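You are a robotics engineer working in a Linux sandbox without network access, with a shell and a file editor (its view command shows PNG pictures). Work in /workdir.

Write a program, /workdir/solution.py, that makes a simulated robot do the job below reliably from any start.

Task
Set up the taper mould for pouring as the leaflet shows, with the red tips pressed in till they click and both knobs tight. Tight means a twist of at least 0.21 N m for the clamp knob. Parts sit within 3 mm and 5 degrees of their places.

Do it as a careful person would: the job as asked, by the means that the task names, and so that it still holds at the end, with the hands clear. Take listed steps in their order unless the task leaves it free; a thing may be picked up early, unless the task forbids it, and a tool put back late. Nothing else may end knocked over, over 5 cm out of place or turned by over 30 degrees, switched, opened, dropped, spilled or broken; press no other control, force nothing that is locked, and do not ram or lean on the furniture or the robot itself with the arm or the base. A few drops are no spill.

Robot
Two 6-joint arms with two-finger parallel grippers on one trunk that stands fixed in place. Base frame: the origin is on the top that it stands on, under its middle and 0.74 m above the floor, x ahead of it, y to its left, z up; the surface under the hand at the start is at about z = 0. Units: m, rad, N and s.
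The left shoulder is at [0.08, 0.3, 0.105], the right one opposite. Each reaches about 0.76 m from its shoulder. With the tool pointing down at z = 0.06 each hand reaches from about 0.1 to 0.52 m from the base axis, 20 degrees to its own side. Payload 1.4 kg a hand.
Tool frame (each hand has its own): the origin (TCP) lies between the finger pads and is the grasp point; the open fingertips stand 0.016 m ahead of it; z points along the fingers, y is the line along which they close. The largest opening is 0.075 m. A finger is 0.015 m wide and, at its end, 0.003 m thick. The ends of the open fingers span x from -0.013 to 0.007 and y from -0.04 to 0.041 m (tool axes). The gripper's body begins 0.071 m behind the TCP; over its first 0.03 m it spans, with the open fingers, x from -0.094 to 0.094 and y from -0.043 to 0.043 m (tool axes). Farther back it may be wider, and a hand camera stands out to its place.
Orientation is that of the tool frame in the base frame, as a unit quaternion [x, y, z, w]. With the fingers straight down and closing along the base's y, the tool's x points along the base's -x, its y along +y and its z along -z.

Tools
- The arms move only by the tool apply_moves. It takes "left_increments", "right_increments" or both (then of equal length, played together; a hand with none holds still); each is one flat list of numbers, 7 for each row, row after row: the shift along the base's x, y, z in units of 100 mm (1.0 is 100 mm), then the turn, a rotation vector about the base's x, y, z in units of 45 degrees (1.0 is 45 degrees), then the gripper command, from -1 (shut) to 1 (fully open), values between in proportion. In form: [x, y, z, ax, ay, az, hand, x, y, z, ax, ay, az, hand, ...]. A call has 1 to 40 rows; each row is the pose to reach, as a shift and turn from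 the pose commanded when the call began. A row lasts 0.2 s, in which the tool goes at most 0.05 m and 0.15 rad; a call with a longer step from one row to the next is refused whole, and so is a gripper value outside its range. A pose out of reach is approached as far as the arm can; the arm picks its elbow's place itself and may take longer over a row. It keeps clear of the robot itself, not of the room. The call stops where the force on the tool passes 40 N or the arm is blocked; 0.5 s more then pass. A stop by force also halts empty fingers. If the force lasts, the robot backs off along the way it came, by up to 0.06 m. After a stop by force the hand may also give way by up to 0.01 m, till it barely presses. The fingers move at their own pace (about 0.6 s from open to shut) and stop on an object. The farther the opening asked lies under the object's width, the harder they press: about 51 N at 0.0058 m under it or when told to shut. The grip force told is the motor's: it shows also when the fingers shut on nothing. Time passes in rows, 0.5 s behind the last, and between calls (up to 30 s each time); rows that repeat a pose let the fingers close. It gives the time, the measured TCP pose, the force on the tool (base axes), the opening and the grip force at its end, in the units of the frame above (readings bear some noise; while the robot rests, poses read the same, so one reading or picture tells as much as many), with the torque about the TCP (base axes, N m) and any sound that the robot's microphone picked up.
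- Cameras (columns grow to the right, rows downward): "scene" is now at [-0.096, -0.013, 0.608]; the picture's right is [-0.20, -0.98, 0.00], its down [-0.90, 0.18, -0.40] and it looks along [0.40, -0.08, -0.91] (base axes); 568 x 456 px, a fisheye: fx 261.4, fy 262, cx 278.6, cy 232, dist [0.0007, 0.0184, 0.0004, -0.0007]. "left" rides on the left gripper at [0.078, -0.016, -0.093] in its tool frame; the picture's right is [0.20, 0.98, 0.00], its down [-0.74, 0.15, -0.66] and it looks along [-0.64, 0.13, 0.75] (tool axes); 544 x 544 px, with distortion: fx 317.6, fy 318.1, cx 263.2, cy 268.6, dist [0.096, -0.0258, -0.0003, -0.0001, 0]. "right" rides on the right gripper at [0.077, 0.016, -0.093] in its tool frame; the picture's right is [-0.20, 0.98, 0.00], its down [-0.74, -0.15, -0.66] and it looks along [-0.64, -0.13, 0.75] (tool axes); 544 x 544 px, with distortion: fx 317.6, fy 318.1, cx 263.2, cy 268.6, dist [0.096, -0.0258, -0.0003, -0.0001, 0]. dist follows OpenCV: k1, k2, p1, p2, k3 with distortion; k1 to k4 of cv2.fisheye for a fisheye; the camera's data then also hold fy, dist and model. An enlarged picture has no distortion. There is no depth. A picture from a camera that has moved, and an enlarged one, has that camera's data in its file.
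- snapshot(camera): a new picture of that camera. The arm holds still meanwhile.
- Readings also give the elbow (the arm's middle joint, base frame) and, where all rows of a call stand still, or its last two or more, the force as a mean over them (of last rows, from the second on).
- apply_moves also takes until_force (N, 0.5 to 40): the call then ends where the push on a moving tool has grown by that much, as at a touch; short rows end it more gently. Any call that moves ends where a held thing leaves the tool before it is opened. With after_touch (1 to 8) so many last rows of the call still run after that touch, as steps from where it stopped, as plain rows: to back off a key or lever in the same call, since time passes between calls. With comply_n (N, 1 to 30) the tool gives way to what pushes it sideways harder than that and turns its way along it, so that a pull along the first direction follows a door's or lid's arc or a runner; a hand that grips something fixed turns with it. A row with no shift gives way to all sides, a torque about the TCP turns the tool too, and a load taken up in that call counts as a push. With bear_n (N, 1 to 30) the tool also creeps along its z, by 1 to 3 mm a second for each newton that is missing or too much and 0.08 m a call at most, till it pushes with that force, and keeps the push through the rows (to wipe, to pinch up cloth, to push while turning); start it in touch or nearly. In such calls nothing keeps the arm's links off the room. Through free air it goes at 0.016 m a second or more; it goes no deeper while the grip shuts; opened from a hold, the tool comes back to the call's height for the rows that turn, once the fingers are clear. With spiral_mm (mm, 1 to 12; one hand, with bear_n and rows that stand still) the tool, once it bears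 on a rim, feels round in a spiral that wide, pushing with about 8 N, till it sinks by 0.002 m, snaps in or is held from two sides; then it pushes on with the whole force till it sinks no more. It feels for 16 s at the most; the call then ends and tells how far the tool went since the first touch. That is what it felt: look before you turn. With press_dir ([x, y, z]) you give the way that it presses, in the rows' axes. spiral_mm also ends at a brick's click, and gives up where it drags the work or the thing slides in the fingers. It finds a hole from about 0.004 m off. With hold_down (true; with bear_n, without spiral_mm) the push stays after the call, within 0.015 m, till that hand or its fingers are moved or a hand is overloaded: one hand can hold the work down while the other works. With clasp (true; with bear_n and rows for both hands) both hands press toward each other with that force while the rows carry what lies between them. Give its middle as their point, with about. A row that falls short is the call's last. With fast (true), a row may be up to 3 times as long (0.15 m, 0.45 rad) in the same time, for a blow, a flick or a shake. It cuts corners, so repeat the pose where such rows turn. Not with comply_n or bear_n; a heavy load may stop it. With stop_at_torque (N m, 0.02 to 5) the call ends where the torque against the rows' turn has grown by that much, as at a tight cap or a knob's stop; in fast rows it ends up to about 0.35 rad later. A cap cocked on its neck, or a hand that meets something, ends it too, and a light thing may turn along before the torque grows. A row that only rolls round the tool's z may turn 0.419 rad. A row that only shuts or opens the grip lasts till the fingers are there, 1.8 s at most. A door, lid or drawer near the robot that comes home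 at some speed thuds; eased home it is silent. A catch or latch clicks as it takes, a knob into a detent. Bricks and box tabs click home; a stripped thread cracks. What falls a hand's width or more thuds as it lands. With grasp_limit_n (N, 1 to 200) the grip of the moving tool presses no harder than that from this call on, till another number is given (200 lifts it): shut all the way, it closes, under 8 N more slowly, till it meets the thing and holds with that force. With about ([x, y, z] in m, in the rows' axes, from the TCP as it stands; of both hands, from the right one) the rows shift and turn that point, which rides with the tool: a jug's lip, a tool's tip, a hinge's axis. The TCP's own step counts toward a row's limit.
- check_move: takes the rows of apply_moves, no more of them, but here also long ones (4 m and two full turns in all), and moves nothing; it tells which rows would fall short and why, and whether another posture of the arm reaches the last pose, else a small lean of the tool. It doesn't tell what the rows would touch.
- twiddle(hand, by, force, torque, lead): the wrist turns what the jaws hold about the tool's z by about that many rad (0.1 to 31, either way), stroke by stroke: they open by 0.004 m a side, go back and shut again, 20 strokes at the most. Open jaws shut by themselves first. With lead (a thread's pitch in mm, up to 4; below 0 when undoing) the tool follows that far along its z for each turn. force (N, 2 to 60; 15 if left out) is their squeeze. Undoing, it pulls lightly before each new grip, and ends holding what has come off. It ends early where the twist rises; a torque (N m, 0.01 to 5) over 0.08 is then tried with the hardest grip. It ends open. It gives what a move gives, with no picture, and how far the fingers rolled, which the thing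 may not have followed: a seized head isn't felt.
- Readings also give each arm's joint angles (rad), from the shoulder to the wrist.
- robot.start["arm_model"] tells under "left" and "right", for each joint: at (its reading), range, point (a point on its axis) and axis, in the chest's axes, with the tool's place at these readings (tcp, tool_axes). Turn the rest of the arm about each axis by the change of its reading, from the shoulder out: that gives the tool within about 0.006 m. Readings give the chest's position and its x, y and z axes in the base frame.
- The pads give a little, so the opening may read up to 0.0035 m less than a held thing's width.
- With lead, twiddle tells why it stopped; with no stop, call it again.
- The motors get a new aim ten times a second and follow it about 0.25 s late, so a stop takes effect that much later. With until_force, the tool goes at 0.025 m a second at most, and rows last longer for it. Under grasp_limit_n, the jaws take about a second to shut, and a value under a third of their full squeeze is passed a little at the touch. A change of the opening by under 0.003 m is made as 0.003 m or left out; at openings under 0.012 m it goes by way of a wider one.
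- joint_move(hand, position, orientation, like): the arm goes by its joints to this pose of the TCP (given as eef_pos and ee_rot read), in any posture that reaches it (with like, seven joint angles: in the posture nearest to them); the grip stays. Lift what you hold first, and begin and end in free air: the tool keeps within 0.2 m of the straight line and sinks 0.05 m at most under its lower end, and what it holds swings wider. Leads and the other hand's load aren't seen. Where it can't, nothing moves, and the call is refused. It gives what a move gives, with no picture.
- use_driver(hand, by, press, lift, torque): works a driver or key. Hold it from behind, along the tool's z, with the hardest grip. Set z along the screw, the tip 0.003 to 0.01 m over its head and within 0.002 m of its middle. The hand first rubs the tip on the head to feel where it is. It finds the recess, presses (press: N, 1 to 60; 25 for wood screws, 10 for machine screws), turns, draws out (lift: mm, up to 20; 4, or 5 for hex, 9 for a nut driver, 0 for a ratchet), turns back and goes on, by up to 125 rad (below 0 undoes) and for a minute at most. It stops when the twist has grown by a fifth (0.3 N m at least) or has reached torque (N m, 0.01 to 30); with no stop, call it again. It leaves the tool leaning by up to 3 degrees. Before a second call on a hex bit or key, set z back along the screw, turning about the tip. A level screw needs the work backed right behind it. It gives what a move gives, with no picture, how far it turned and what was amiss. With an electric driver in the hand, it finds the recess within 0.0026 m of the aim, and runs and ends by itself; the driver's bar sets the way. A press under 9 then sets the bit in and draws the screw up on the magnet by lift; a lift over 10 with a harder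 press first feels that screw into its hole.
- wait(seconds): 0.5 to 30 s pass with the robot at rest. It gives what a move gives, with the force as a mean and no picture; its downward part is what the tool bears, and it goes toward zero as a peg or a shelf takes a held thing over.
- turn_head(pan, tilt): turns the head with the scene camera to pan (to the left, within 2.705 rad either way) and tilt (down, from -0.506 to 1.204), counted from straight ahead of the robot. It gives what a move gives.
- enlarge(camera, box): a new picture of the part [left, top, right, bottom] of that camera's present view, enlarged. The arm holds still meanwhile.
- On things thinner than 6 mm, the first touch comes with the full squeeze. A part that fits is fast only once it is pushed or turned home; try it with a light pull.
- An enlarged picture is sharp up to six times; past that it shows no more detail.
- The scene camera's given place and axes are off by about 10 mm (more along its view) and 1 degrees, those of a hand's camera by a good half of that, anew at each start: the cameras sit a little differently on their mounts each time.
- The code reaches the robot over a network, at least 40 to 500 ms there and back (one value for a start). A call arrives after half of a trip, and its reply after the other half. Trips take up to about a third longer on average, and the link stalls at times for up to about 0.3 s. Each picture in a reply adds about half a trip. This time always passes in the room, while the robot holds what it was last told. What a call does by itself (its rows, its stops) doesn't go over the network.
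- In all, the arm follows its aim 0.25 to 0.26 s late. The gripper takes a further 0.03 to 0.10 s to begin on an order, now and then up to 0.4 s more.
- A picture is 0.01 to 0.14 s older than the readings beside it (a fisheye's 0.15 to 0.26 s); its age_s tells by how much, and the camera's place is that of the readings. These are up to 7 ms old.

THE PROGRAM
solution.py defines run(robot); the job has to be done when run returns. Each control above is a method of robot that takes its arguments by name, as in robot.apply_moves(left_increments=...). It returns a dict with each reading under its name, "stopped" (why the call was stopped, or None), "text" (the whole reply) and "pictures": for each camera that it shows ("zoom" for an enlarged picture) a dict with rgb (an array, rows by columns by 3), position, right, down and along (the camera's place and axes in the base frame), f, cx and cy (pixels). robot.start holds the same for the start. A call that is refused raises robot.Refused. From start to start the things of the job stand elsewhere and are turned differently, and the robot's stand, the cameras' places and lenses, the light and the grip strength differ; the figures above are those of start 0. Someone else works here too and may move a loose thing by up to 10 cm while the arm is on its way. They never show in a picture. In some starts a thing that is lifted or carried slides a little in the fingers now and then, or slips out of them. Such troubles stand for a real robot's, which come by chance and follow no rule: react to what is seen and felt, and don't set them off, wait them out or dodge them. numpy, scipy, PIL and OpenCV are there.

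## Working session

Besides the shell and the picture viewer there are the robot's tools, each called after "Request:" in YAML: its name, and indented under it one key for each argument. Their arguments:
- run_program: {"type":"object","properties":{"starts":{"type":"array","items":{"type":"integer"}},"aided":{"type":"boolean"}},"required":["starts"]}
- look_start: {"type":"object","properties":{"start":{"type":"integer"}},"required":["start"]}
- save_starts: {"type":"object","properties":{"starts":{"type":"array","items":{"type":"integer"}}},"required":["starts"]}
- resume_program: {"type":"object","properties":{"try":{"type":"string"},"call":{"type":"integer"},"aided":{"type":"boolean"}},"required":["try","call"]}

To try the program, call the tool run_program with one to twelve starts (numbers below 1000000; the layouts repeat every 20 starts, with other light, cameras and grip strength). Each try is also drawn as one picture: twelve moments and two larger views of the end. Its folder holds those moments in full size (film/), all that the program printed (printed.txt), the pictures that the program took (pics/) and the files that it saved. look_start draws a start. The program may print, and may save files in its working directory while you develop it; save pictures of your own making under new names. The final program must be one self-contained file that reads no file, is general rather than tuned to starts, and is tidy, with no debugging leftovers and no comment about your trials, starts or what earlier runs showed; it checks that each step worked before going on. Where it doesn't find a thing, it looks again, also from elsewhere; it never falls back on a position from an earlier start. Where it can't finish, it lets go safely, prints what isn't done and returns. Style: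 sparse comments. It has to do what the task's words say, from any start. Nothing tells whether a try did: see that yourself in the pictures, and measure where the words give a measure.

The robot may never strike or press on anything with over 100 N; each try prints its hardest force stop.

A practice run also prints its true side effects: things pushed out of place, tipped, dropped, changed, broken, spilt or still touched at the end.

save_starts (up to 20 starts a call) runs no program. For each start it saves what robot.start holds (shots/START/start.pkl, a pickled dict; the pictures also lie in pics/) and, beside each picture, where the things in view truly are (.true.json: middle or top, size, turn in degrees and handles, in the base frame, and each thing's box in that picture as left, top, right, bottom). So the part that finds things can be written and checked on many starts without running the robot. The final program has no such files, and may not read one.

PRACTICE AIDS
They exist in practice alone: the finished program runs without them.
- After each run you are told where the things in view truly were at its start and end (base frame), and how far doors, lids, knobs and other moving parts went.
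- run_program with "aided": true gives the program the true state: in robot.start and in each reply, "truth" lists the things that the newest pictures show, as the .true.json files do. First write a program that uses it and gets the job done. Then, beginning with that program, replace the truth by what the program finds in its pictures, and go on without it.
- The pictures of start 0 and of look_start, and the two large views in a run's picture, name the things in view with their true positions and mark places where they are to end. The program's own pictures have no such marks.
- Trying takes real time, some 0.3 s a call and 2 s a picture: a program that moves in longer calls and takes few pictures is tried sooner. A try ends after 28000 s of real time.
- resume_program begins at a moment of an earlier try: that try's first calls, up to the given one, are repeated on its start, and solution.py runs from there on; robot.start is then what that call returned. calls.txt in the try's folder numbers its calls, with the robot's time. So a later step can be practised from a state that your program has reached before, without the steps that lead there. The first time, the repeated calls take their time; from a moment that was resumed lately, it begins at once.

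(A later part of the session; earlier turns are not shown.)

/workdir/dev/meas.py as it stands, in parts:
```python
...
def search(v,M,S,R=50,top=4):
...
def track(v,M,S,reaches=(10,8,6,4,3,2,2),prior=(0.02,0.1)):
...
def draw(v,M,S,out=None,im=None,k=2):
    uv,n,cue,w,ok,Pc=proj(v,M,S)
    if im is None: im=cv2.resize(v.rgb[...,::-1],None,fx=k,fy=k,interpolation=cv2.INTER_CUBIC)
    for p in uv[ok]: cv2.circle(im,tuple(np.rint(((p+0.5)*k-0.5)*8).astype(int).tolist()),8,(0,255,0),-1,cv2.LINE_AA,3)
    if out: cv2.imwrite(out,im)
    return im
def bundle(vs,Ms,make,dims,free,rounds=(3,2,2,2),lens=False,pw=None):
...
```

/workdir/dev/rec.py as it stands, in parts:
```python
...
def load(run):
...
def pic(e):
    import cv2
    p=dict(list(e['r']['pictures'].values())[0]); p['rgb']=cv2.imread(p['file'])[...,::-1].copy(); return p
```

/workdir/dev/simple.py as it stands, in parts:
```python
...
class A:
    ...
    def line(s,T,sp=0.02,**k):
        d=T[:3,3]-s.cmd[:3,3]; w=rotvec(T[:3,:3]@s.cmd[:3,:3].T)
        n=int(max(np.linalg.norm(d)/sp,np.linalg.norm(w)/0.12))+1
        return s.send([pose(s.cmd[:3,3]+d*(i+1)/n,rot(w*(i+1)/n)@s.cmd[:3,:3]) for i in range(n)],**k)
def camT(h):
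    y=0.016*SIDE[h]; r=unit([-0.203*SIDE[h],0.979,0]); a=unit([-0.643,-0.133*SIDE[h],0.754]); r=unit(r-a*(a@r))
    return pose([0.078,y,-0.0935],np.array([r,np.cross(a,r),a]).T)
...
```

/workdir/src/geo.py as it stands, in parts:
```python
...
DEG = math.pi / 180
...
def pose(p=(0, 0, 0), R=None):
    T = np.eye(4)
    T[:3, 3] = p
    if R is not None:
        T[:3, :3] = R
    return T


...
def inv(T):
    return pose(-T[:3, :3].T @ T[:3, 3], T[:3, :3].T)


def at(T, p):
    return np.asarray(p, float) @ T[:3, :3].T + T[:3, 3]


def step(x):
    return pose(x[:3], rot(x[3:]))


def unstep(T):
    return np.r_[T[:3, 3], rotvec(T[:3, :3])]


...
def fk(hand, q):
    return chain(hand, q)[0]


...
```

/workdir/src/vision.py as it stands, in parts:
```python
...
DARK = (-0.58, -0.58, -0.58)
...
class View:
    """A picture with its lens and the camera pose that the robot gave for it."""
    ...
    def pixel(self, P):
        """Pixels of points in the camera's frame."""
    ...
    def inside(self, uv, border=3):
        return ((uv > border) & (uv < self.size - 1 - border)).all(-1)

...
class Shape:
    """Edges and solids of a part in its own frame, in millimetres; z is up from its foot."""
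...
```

View /workdir/pics/m.png

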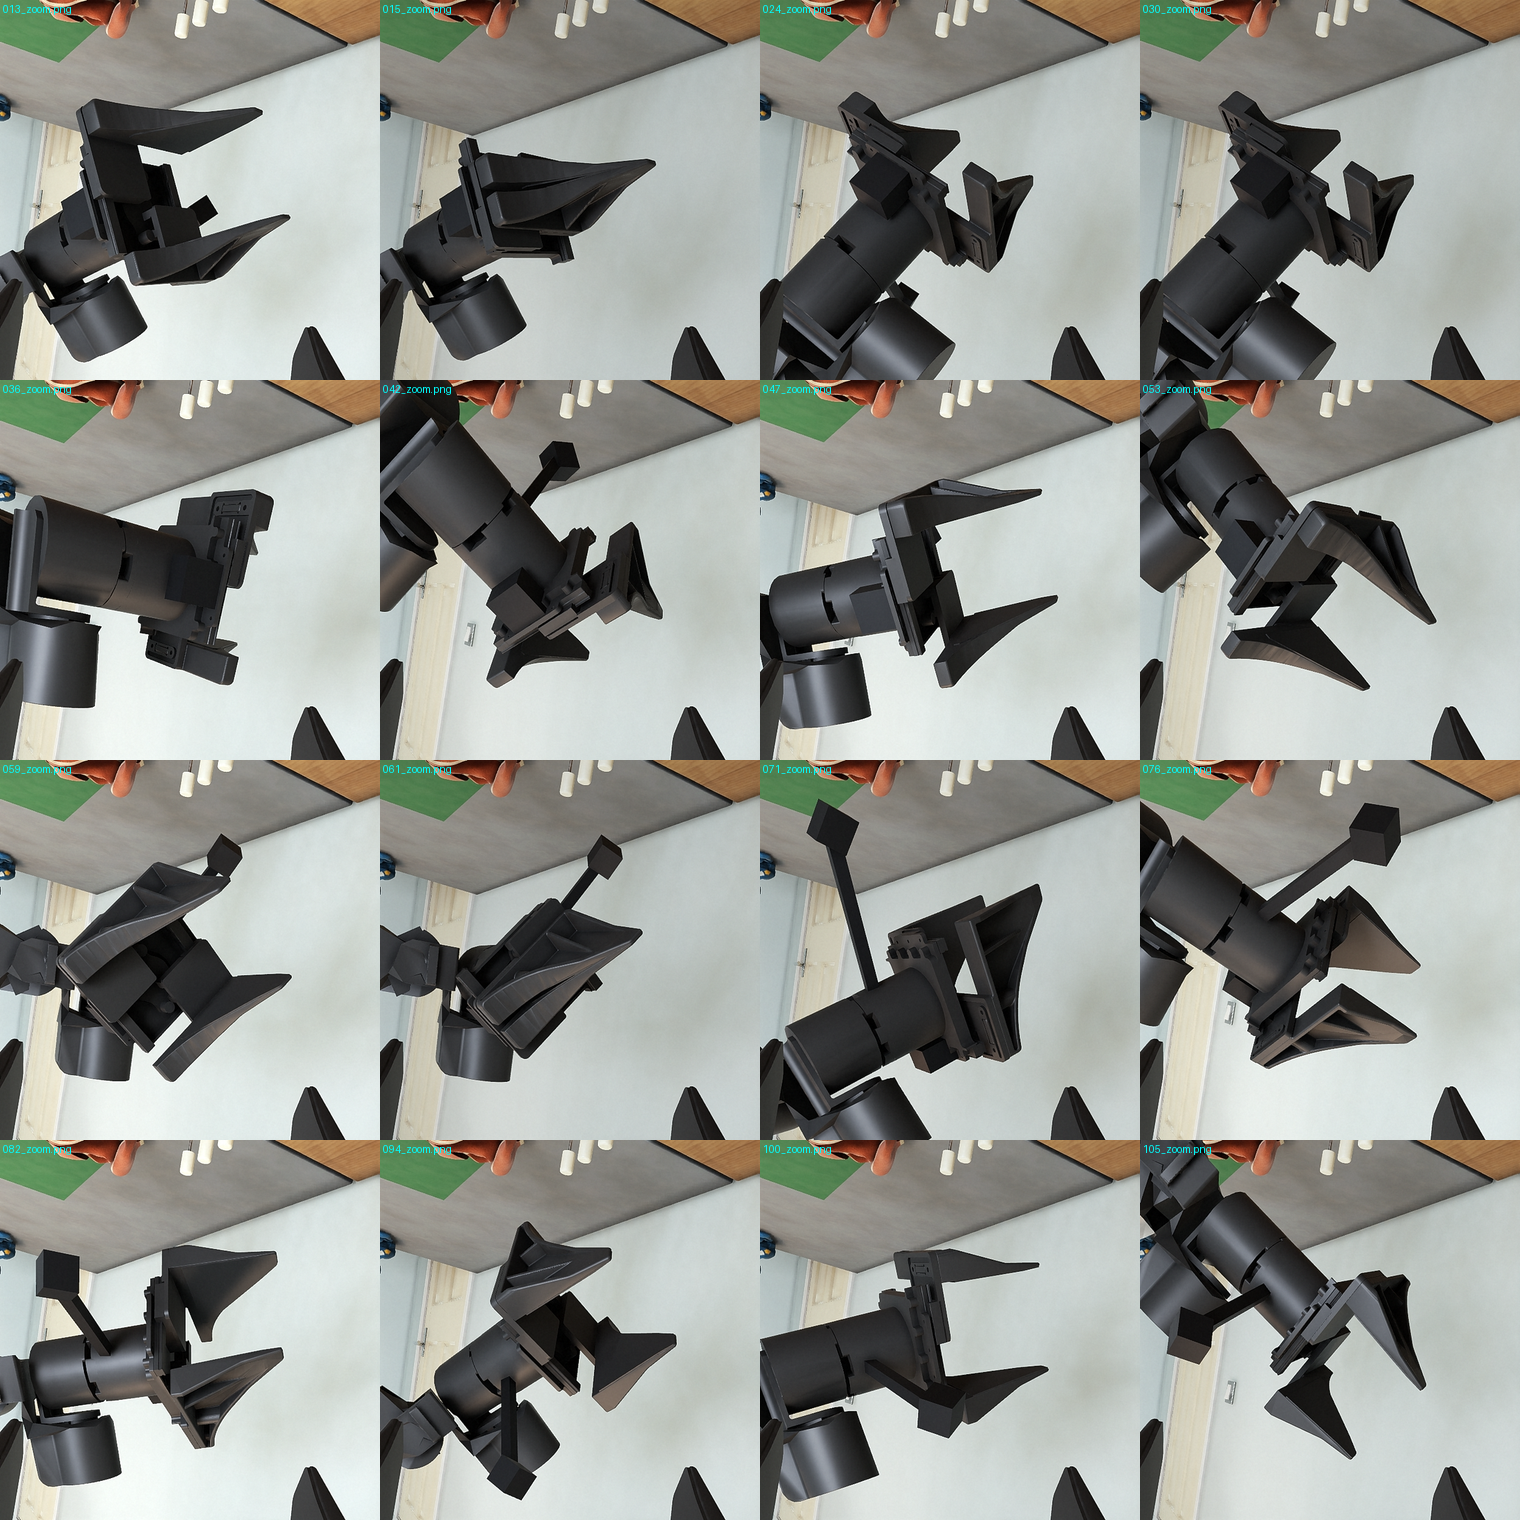

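```bash
cd /workdir/dev; cat > carve.py <<'E'
from meas import *
from simple import camT
import pickle
log=rec.load('009')
offL=np.array([-0.795,0.133,1.143,0.288,-1.011,0.116])*DEG; eyeL=np.r_[np.array([5.331,1.558,-12.379])/1000,np.array([0.036,0.626,0.296])*DEG]
offR=np.array([-0.498,-0.554,0.893,0.684,0.383,1.779])*DEG
xs=np.arange(-110,110,1.5); ys=np.arange(-90,90,1.5); zs=np.arange(-200,30,1.5)
G=np.stack(np.meshgrid(xs,ys,zs,indexing='ij'),-1).reshape(-1,3).astype(np.float32)/1000
ims=[]
for g in (1,-1):
    cnt=np.zeros(len(G),np.uint8)
    for e in log:
        if e['tag'] and e['tag'][0]=='grip' and e['tag'][1]==g:
            v=View(rec.pic(e)); qR=np.array(e['tag'][2]); qL=np.array(e['tag'][3])
            C=fk('left',qL+offL)@inv(fk('left',qL))@v.given@step(eyeL); M=inv(C)@fk('right',qR+offR)
            m=cv2.dilate(((v.rgb.astype(int).sum(2)<400)).astype(np.uint8),np.ones((5,5)))
            uv=np.rint(v.pixel(at(M,G))).astype(int); ok=v.inside(uv)
            cnt[ok]+=1-m[uv[ok,1],uv[ok,0]]
    V=(cnt<=1).reshape(len(xs),len(ys),len(zs))
    np.save(f'hull{g}.npy',V)
    for A,(a,b) in ((V.any(1).T,(xs,zs)),(V.any(0).T,(ys,zs)),(V[:,:,zs>-80].any(2),(ys,xs))):
        im=cv2.resize((255-A*150).astype(np.uint8),None,fx=4,fy=4,interpolation=cv2.INTER_NEAREST); im=cv2.cvtColor(im,cv2.COLOR_GRAY2BGR)
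        for t in range(-200,120,20):
            u=int((t-a[0])/1.5*4+2); w=int((t-b[0])/1.5*4+2)
            cv2.line(im,(u,0),(u,999),(255,100,0),1); cv2.line(im,(0,w),(999,w),(255,100,0),1)
            cv2.putText(im,str(t),(u+2,12),0,0.35,(0,0,255)); cv2.putText(im,str(t),(0,w-2),0,0.35,(0,0,255))
        ims.append(cv2.copyMakeBorder(im,0,620-im.shape[0],0,590-im.shape[1],0))
    if g==1:
        for z in range(21,-125,-6):
            k=np.argmin(abs(zs-z)); s=V[:,:,k]&(xs<30)[:,None]
            o=[]
            for side in (ys>0,ys<0):
                w=np.argwhere(s&side[None]); o.append((xs[w[:,0]].min(),xs[w[:,0]].max(),ys[w[:,1]].min(),ys[w[:,1]].max()) if len(w) else None)
            print(zs[k],[None if a is None else [float(b) for b in a] for a in o])
cv2.imwrite('../pics/m.png',np.vstack([np.hstack(ims[:3]),np.hstack(ims[3:])]))
E
python3 carve.py
```

```text
20.5 [None, None]
14.5 [[-3.5, 1.0, 39.0, 40.5], None]
8.5 [[-9.5, 2.5, 37.5, 42.0], [-3.5, 1.0, -43.5, -40.5]]
2.5 [[-15.5, 2.5, 36.0, 43.5], [-12.5, 1.0, -46.5, -39.0]]
-3.5 [[-21.5, 4.0, 36.0, 45.0], [-21.5, 1.0, -49.5, -39.0]]
-9.5 [[-27.5, 5.5, 34.5, 48.0], [-30.5, 5.5, -52.5, -39.0]]
-15.5 [[-41.0, 7.0, 34.5, 58.5], [-38.0, 7.0, -55.5, -39.0]]
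-21.5 [[-51.5, 7.0, 33.0, 61.5], [-44.0, 10.0, -60.0, -39.0]]
-27.5 [[-54.5, 10.0, 31.5, 63.0], [-51.5, 11.5, -63.0, -36.0]]
-33.5 [[-74.0, 11.5, 31.5, 61.5], [-63.5, 16.0, -66.0, -27.0]]
-39.5 [[-84.5, 11.5, 28.5, 63.0], [-77.0, 16.0, -66.0, -15.0]]
-45.5 [[-93.5, 11.5, 1.5, 64.5], [-83.0, 16.0, -67.5, -7.5]]
-51.5 [[-95.0, 11.5, 1.5, 64.5], [-89.0, 14.5, -69.0, -1.5]]
-57.5 [[-101.0, -6.5, 1.5, 60.0], [-92.0, 11.5, -66.0, -1.5]]
-63.5 [[-104.0, 7.0, 1.5, 60.0], [-93.5, 13.0, -63.0, -1.5]]
-69.5 [[-99.5, 10.0, 1.5, 54.0], [-99.5, 16.0, -51.0, -1.5]]
-75.5 [[-101.0, 8.5, 1.5, 51.0], [-104.0, 7.0, -43.5, -1.5]]
-81.5 [[-101.0, 8.5, 1.5, 45.0], [-102.5, 7.0, -40.5, -1.5]]
-87.5 [[-101.0, 7.0, 1.5, 36.0], [-102.5, -0.5, -37.5, -1.5]]
-93.5 [[-96.5, 1.0, 1.5, 31.5], [-101.0, -5.0, -28.5, -1.5]]
-99.5 [[-89.0, 1.0, 1.5, 30.0], [-92.0, 7.0, -27.0, -1.5]]
-105.5 [[-78.5, 29.5, 1.5, 25.5], [-86.0, 28.0, -27.0, -1.5]]
-111.5 [[-78.5, 29.5, 1.5, 24.0], [-86.0, 26.5, -25.5, -1.5]]
-117.5 [[-80.0, 29.5, 1.5, 24.0], [-81.5, 23.5, -25.5, -1.5]]
-123.5 [[-78.5, 16.0, 1.5, 24.0], [-83.0, 7.0, -25.5, -1.5]]
```

View /workdir/pics/m.png

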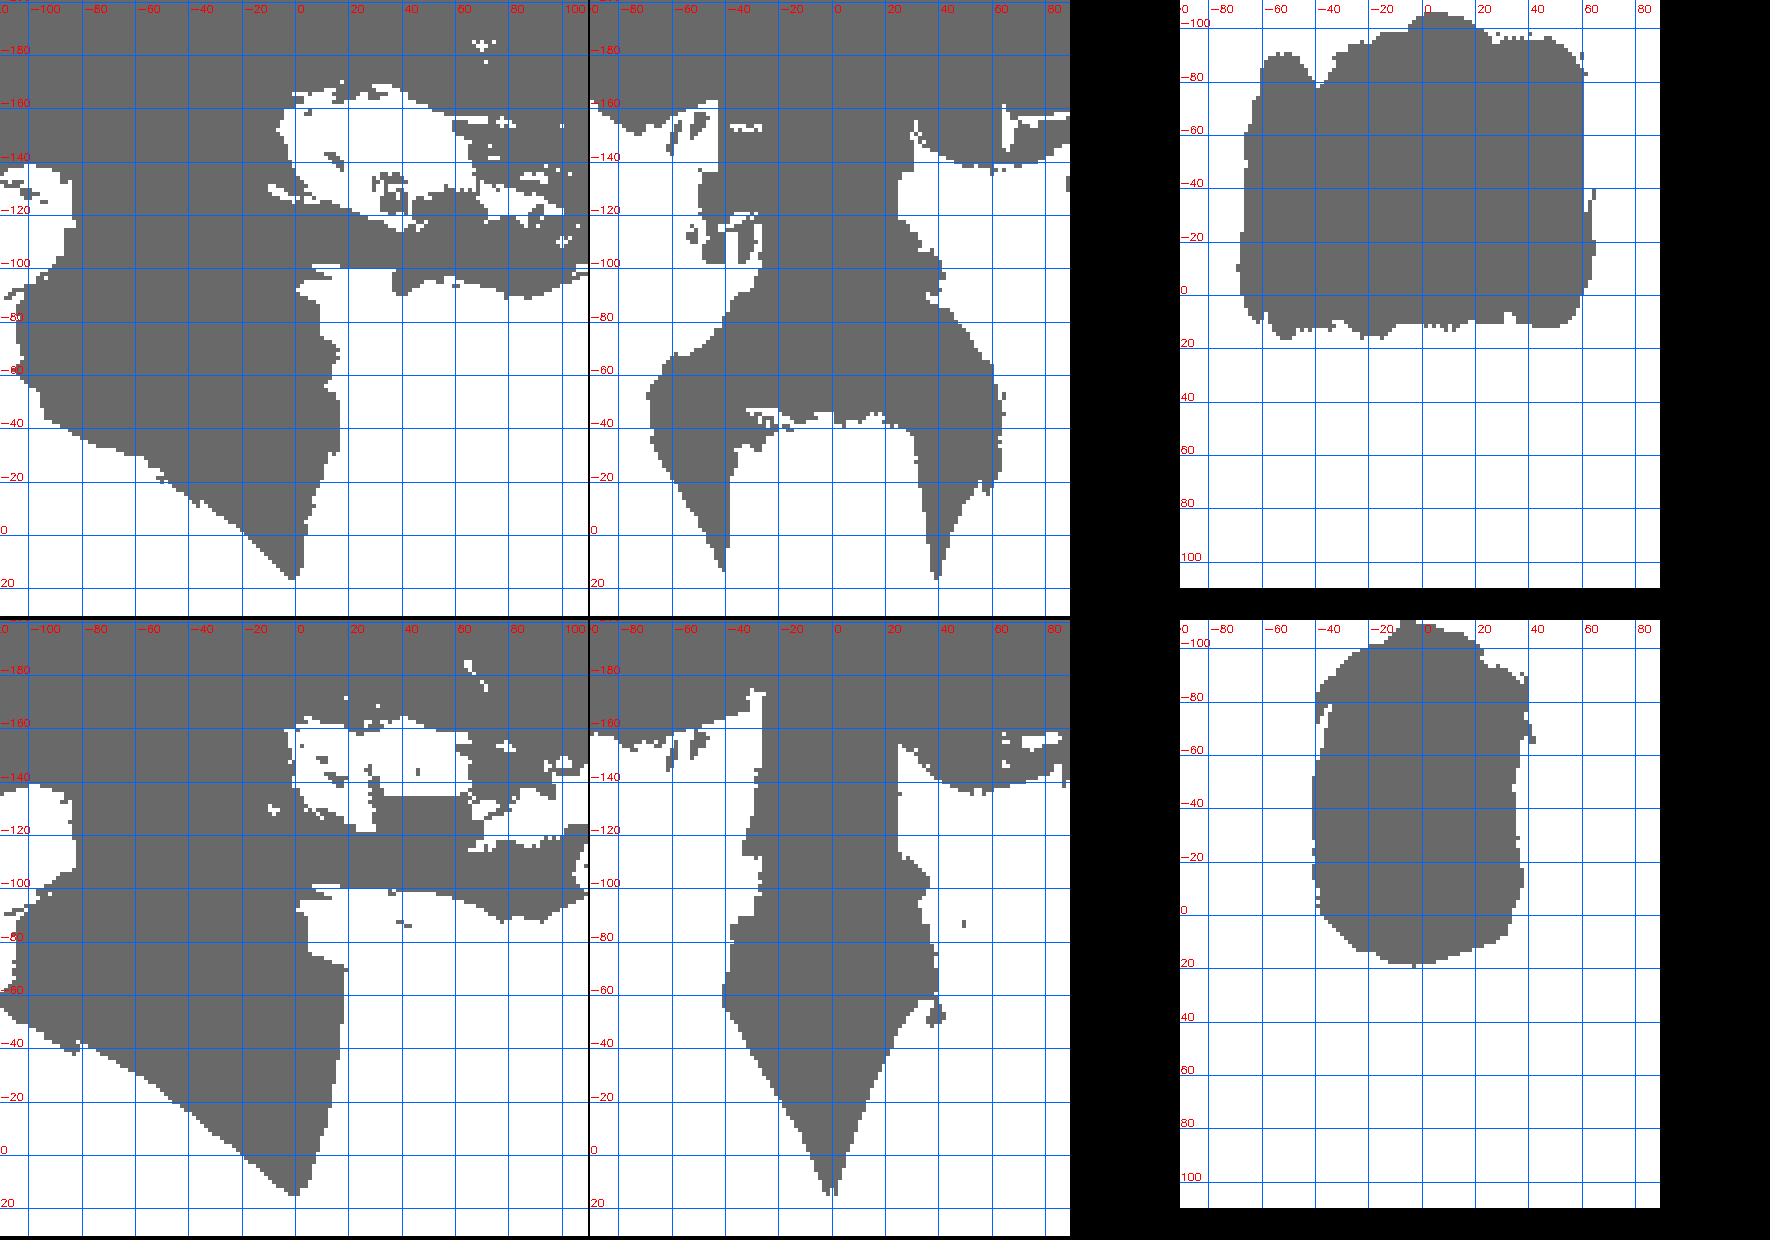

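```bash
cd /workdir/dev
cat > m_fing.py <<'E'
from meas import *
from simple import camT
import pickle
def make(gap=75,b0=-4,b1=-11,b2=-19,b3=-29,b4=-41,ox0=2,oy0=3,ox1=6,oy1=11,ox2=10,oy2=22,tz=16,tx=-1):
    S=Shape(); g=gap/2
    for s in (-1,1):
        B=[(b0,14),(b1,7),(b2,0),(b3,-8),(b4,-17)]
        for (x0,z0),(x1,z1) in zip(B,B[1:]): S.line((x0,s*g,z0),(x1,s*g,z1),(1,0,-1),DARK,n=5)
        O=[(ox0,oy0,13),(ox1,oy1,-8),(ox2,oy2,-30)]
        for a,b in zip(O,O[1:]): S.line((a[0],s*(g+a[1]),a[2]),(b[0],s*(g+b[1]),b[2]),(0,-s,0),DARK,n=12)
        S.line((tx,s*(g+0.8),tz),(tx,s*(g+2),tz),(0,0,-1),DARK,n=3)
    return S
if __name__=='__main__':
    vs=[];Ms=[]
    S=make()
    for s in range(20):
        st=pickle.load(open(f'/workdir/shots/{s}/start.pkl','rb'))
        for h in ('left','right'):
            v=View(st['pictures'][h]); N=inv(camT(h))
            best=max((track(v,pose([0,0,z])@m,S,(16,12,8,6,4,3,2),(0.004,0.005)) for z in(-.008,0,.008) for m in search(v,N,S,45,2)),key=lambda a:a[1])
            vs.append(v);Ms.append(best[0]); v.N=N
    dims=dict(b0=-4,b1=-11,b2=-19,b3=-29,b4=-41,ox0=2,oy0=3,ox1=6,oy1=11,ox2=10,oy2=22,tx=-1)
    for rounds in ((8,8,6,6,5),(4,4,3,3,3),(3,2,2,2),(2,2,2,2)):
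        dims,Ms=bundle(vs,Ms,make,dims,list(dims),rounds,pw=[1e4]*3+[3e4]*3)
        E=np.array([unstep(v.N@inv(M)) for v,M in zip(vs,Ms)]); print('eye mean',E[::2].mean(0)*[1e3,1e3,1e3,57,57,57],E[1::2].mean(0)*[1e3,1e3,1e3,57,57,57],'sd',E.std(0)*[1e3,1e3,1e3,57,57,57])
    print(E[28:30]*[1e3,1e3,1e3,57,57,57])
    S=make(**dims)
    cv2.imwrite('../pics/m.png',np.hstack([draw(vs[i],Ms[i],S)[300:900] for i in (2,11)]))
E
time python3 m_fing.py
```

```text
{'b0': -9.3, 'b1': -15.69, 'b2': -21.0, 'b3': -26.48, 'b4': -32.73, 'ox0': 2.5, 'oy0': 2.37, 'ox1': 6.07, 'oy1': 10.7, 'ox2': 10.64, 'oy2': 20.61, 'tx': 0.03} rms 0.561 lens [0. 0. 0. 0. 0.]
eye mean [-0.308  0.101  2.406  0.022  0.496 -0.526] [-0.222  0.411  0.212  1.395 -0.046  0.307] sd [1.607 1.785 6.083 2.968 1.895 0.591]
{'b0': -9.83, 'b1': -16.07, 'b2': -21.3, 'b3': -26.74, 'b4': -32.88, 'ox0': 2.88, 'oy0': 1.97, 'ox1': 6.18, 'oy1': 10.63, 'ox2': 11.55, 'oy2': 19.0, 'tx': 0.3} rms 0.331 lens [0. 0. 0. 0. 0.]
eye mean [-0.309  0.022  2.679  0.075  0.476 -0.607] [-0.354  0.226  0.476  1.39   0.036  0.465] sd [1.672 1.817 6.094 2.865 1.926 0.677]
{'b0': -9.9, 'b1': -16.1, 'b2': -21.32, 'b3': -26.76, 'b4': -32.88, 'ox0': 2.98, 'oy0': 1.84, 'ox1': 6.14, 'oy1': 10.73, 'ox2': 11.59, 'oy2': 18.68, 'tx': 0.34} rms 0.229 lens [0. 0. 0. 0. 0.]
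eye mean [-0.297  0.042  2.666  0.086  0.468 -0.613] [-0.408  0.247  0.467  1.391  0.069  0.509] sd [1.679 1.868 6.094 2.827 1.939 0.689]
{'b0': -9.86, 'b1': -16.06, 'b2': -21.3, 'b3': -26.72, 'b4': -32.84, 'ox0': 2.98, 'oy0': 1.78, 'ox1': 6.06, 'oy1': 10.76, 'ox2': 11.55, 'oy2': 18.4, 'tx': 0.29} rms 0.222 lens [0. 0. 0. 0. 0.]
eye mean [-0.286  0.145  2.597  0.099  0.46  -0.625] [-0.448  0.315  0.417  1.385  0.088  0.52 ] sd [1.681 1.934 6.099 2.795 1.945 0.694]
[[-0.685  2.306 -7.213  3.264  2.957 -0.232]
 [-2.646  1.892 10.654 -1.495  1.308  0.184]]
real	0m7.313s
user	0m6.972s
sys	0m0.494s
```

View /workdir/pics/m.png

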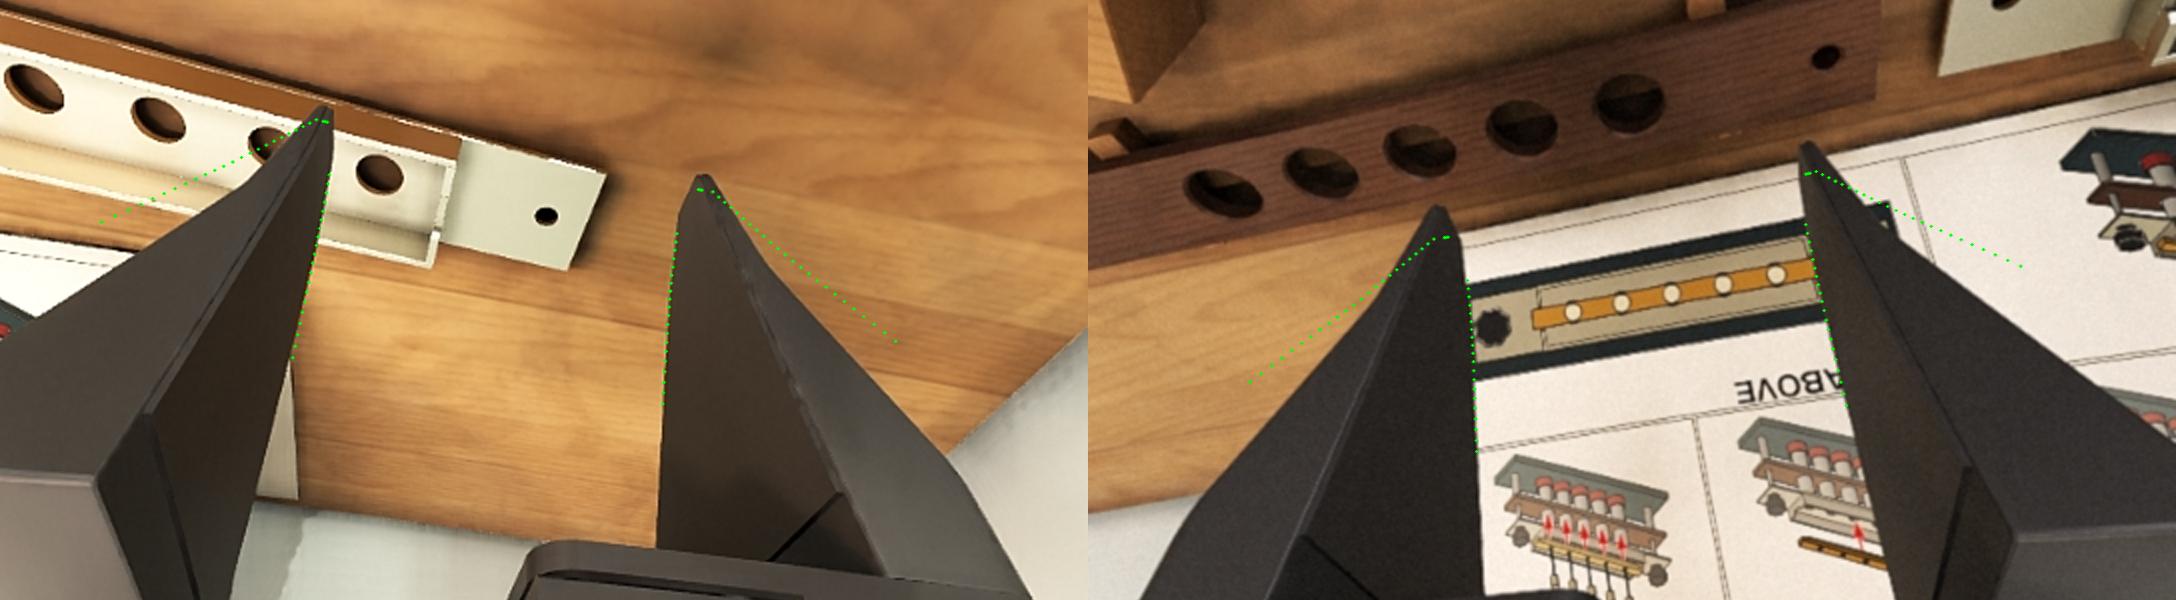

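```bash
cd /workdir && ls && cat src/geo.py
```

```text
dev
mont.py
pics
runs
shots
solution.py
src
start0
import math

import cv2
import numpy as np
from scipy import ndimage
from scipy.spatial.transform import Rotation

# ---------------------------------------------------------------- geometry

UP = np.array([0.0, 0.0, 1.0])
DEG = math.pi / 180


def unit(v):
    v = np.asarray(v, float)
    return v / np.maximum(np.linalg.norm(v, axis=-1, keepdims=True), 1e-12)


def rot(v):
    return cv2.Rodrigues(np.asarray(v, float))[0]


def rotvec(R):
    return Rotation.from_matrix(R).as_rotvec()


def pose(p=(0, 0, 0), R=None):
    T = np.eye(4)
    T[:3, 3] = p
    if R is not None:
        T[:3, :3] = R
    return T


def flat(x, y, z=0.0, yaw=0.0):
    return pose((x, y, z), rot(UP * yaw))


def inv(T):
    return pose(-T[:3, :3].T @ T[:3, 3], T[:3, :3].T)


def at(T, p):
    return np.asarray(p, float) @ T[:3, :3].T + T[:3, 3]


def step(x):
    return pose(x[:3], rot(x[3:]))


def unstep(T):
    return np.r_[T[:3, 3], rotvec(T[:3, :3])]


def shifted(T, d):
    return pose(T[:3, 3] + d, T[:3, :3])


def turned(T, v, about):
    R = rot(v)
    return pose(about + R @ (T[:3, 3] - about), R @ T[:3, :3])


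def yaw_of(T):
    return math.atan2(T[1, 0], T[0, 0])


def wrap(a, period=2 * math.pi):
    return (a + period / 2) % period - period / 2


def aim(p, heading, lean):
    """Tool pose at p with level jaws; the fingers lean from straight down toward heading."""
    return pose(p, rot(UP * heading) @ rot([0, math.pi - lean, 0]))


# ---------------------------------------------------------------- kinematics

SIDE = {"left": -1.0, "right": 1.0}
UPPER, FORE, CRANK, WRIST = 0.264, 0.25225, 0.2402, 0.074
TOOL = np.array([0.044, 0.0, 0.1663])
LOW = np.array([-2.583, -1.535, 0.035, -1.535, 0.035, -2.059])
HIGH = np.array([3.019, 2.059, 3.054, 1.535, 3.106, 2.059])


def root(hand):
    return np.array([0.06, -0.3 * SIDE[hand], 0.105])


def chain(hand, q):
    """Tool pose, and a point on each joint's axis with that axis."""
    s = SIDE[hand]
    out = np.array([math.cos(s * q[0]), math.sin(s * q[0]), 0.0])
    across = np.array([-out[1], out[0], 0.0])
    points = [root(hand), root(hand) + 0.02 * out]
    pitch = q[1] + q[2] + q[3]
    for length, a in ((UPPER, q[1]), (FORE, q[1] + q[2] - CRANK), (WRIST, pitch)):
        points.append(points[-1] + length * (math.sin(a) * out + math.cos(a) * UP))
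    nod = math.cos(pitch) * out - math.sin(pitch) * UP
    R = rot(UP * s * q[0]) @ rot([0, pitch, 0]) @ rot([s * (q[4] - math.pi / 2), 0, 0]) @ rot(UP * s * q[5])
    axes = [s * UP, across, across, across, s * nod, s * R[:, 2]]
    return pose(points[4] + R @ TOOL, R), np.array(points + points[-1:]), np.array(axes)


def fk(hand, q):
    return chain(hand, q)[0]


def jacobian(hand, q):
    T, points, axes = chain(hand, q)
    return np.vstack([np.cross(axes, T[:3, 3] - points).T, axes.T])


def ik(hand, T, margin=0.0):
    """Joint angles for a tool pose, or None where it is out of reach."""
    s = SIDE[hand]
    w = T[:3, 3] - T[:3, :3] @ TOOL - root(hand)
    swing = math.atan2(w[1], w[0])
    M = rot(-UP * swing) @ T[:3, :3]
    pitch = math.atan2(M[0, 2], M[2, 2]) % (2 * math.pi)
    u = math.hypot(w[0], w[1]) - 0.02 - WRIST * math.sin(pitch)
    v = w[2] - WRIST * math.cos(pitch)
    c = (u * u + v * v - UPPER ** 2 - FORE ** 2) / (2 * UPPER * FORE)
    if abs(c) > 1:
        return None
    bend = math.acos(c)
    q2 = math.atan2(u, v) - math.atan2(FORE * math.sin(bend), UPPER + FORE * c)
    q = np.array([s * swing, q2, bend + CRANK, wrap(pitch - q2 - bend - CRANK),
                  math.pi / 2 - s * math.asin(np.clip(M[1, 2], -1, 1)), s * math.atan2(M[1, 0], M[1, 1])])
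    if (q < LOW + margin).any() or (q > HIGH - margin).any() or bend < 6 * margin:
        return None
    return q
```

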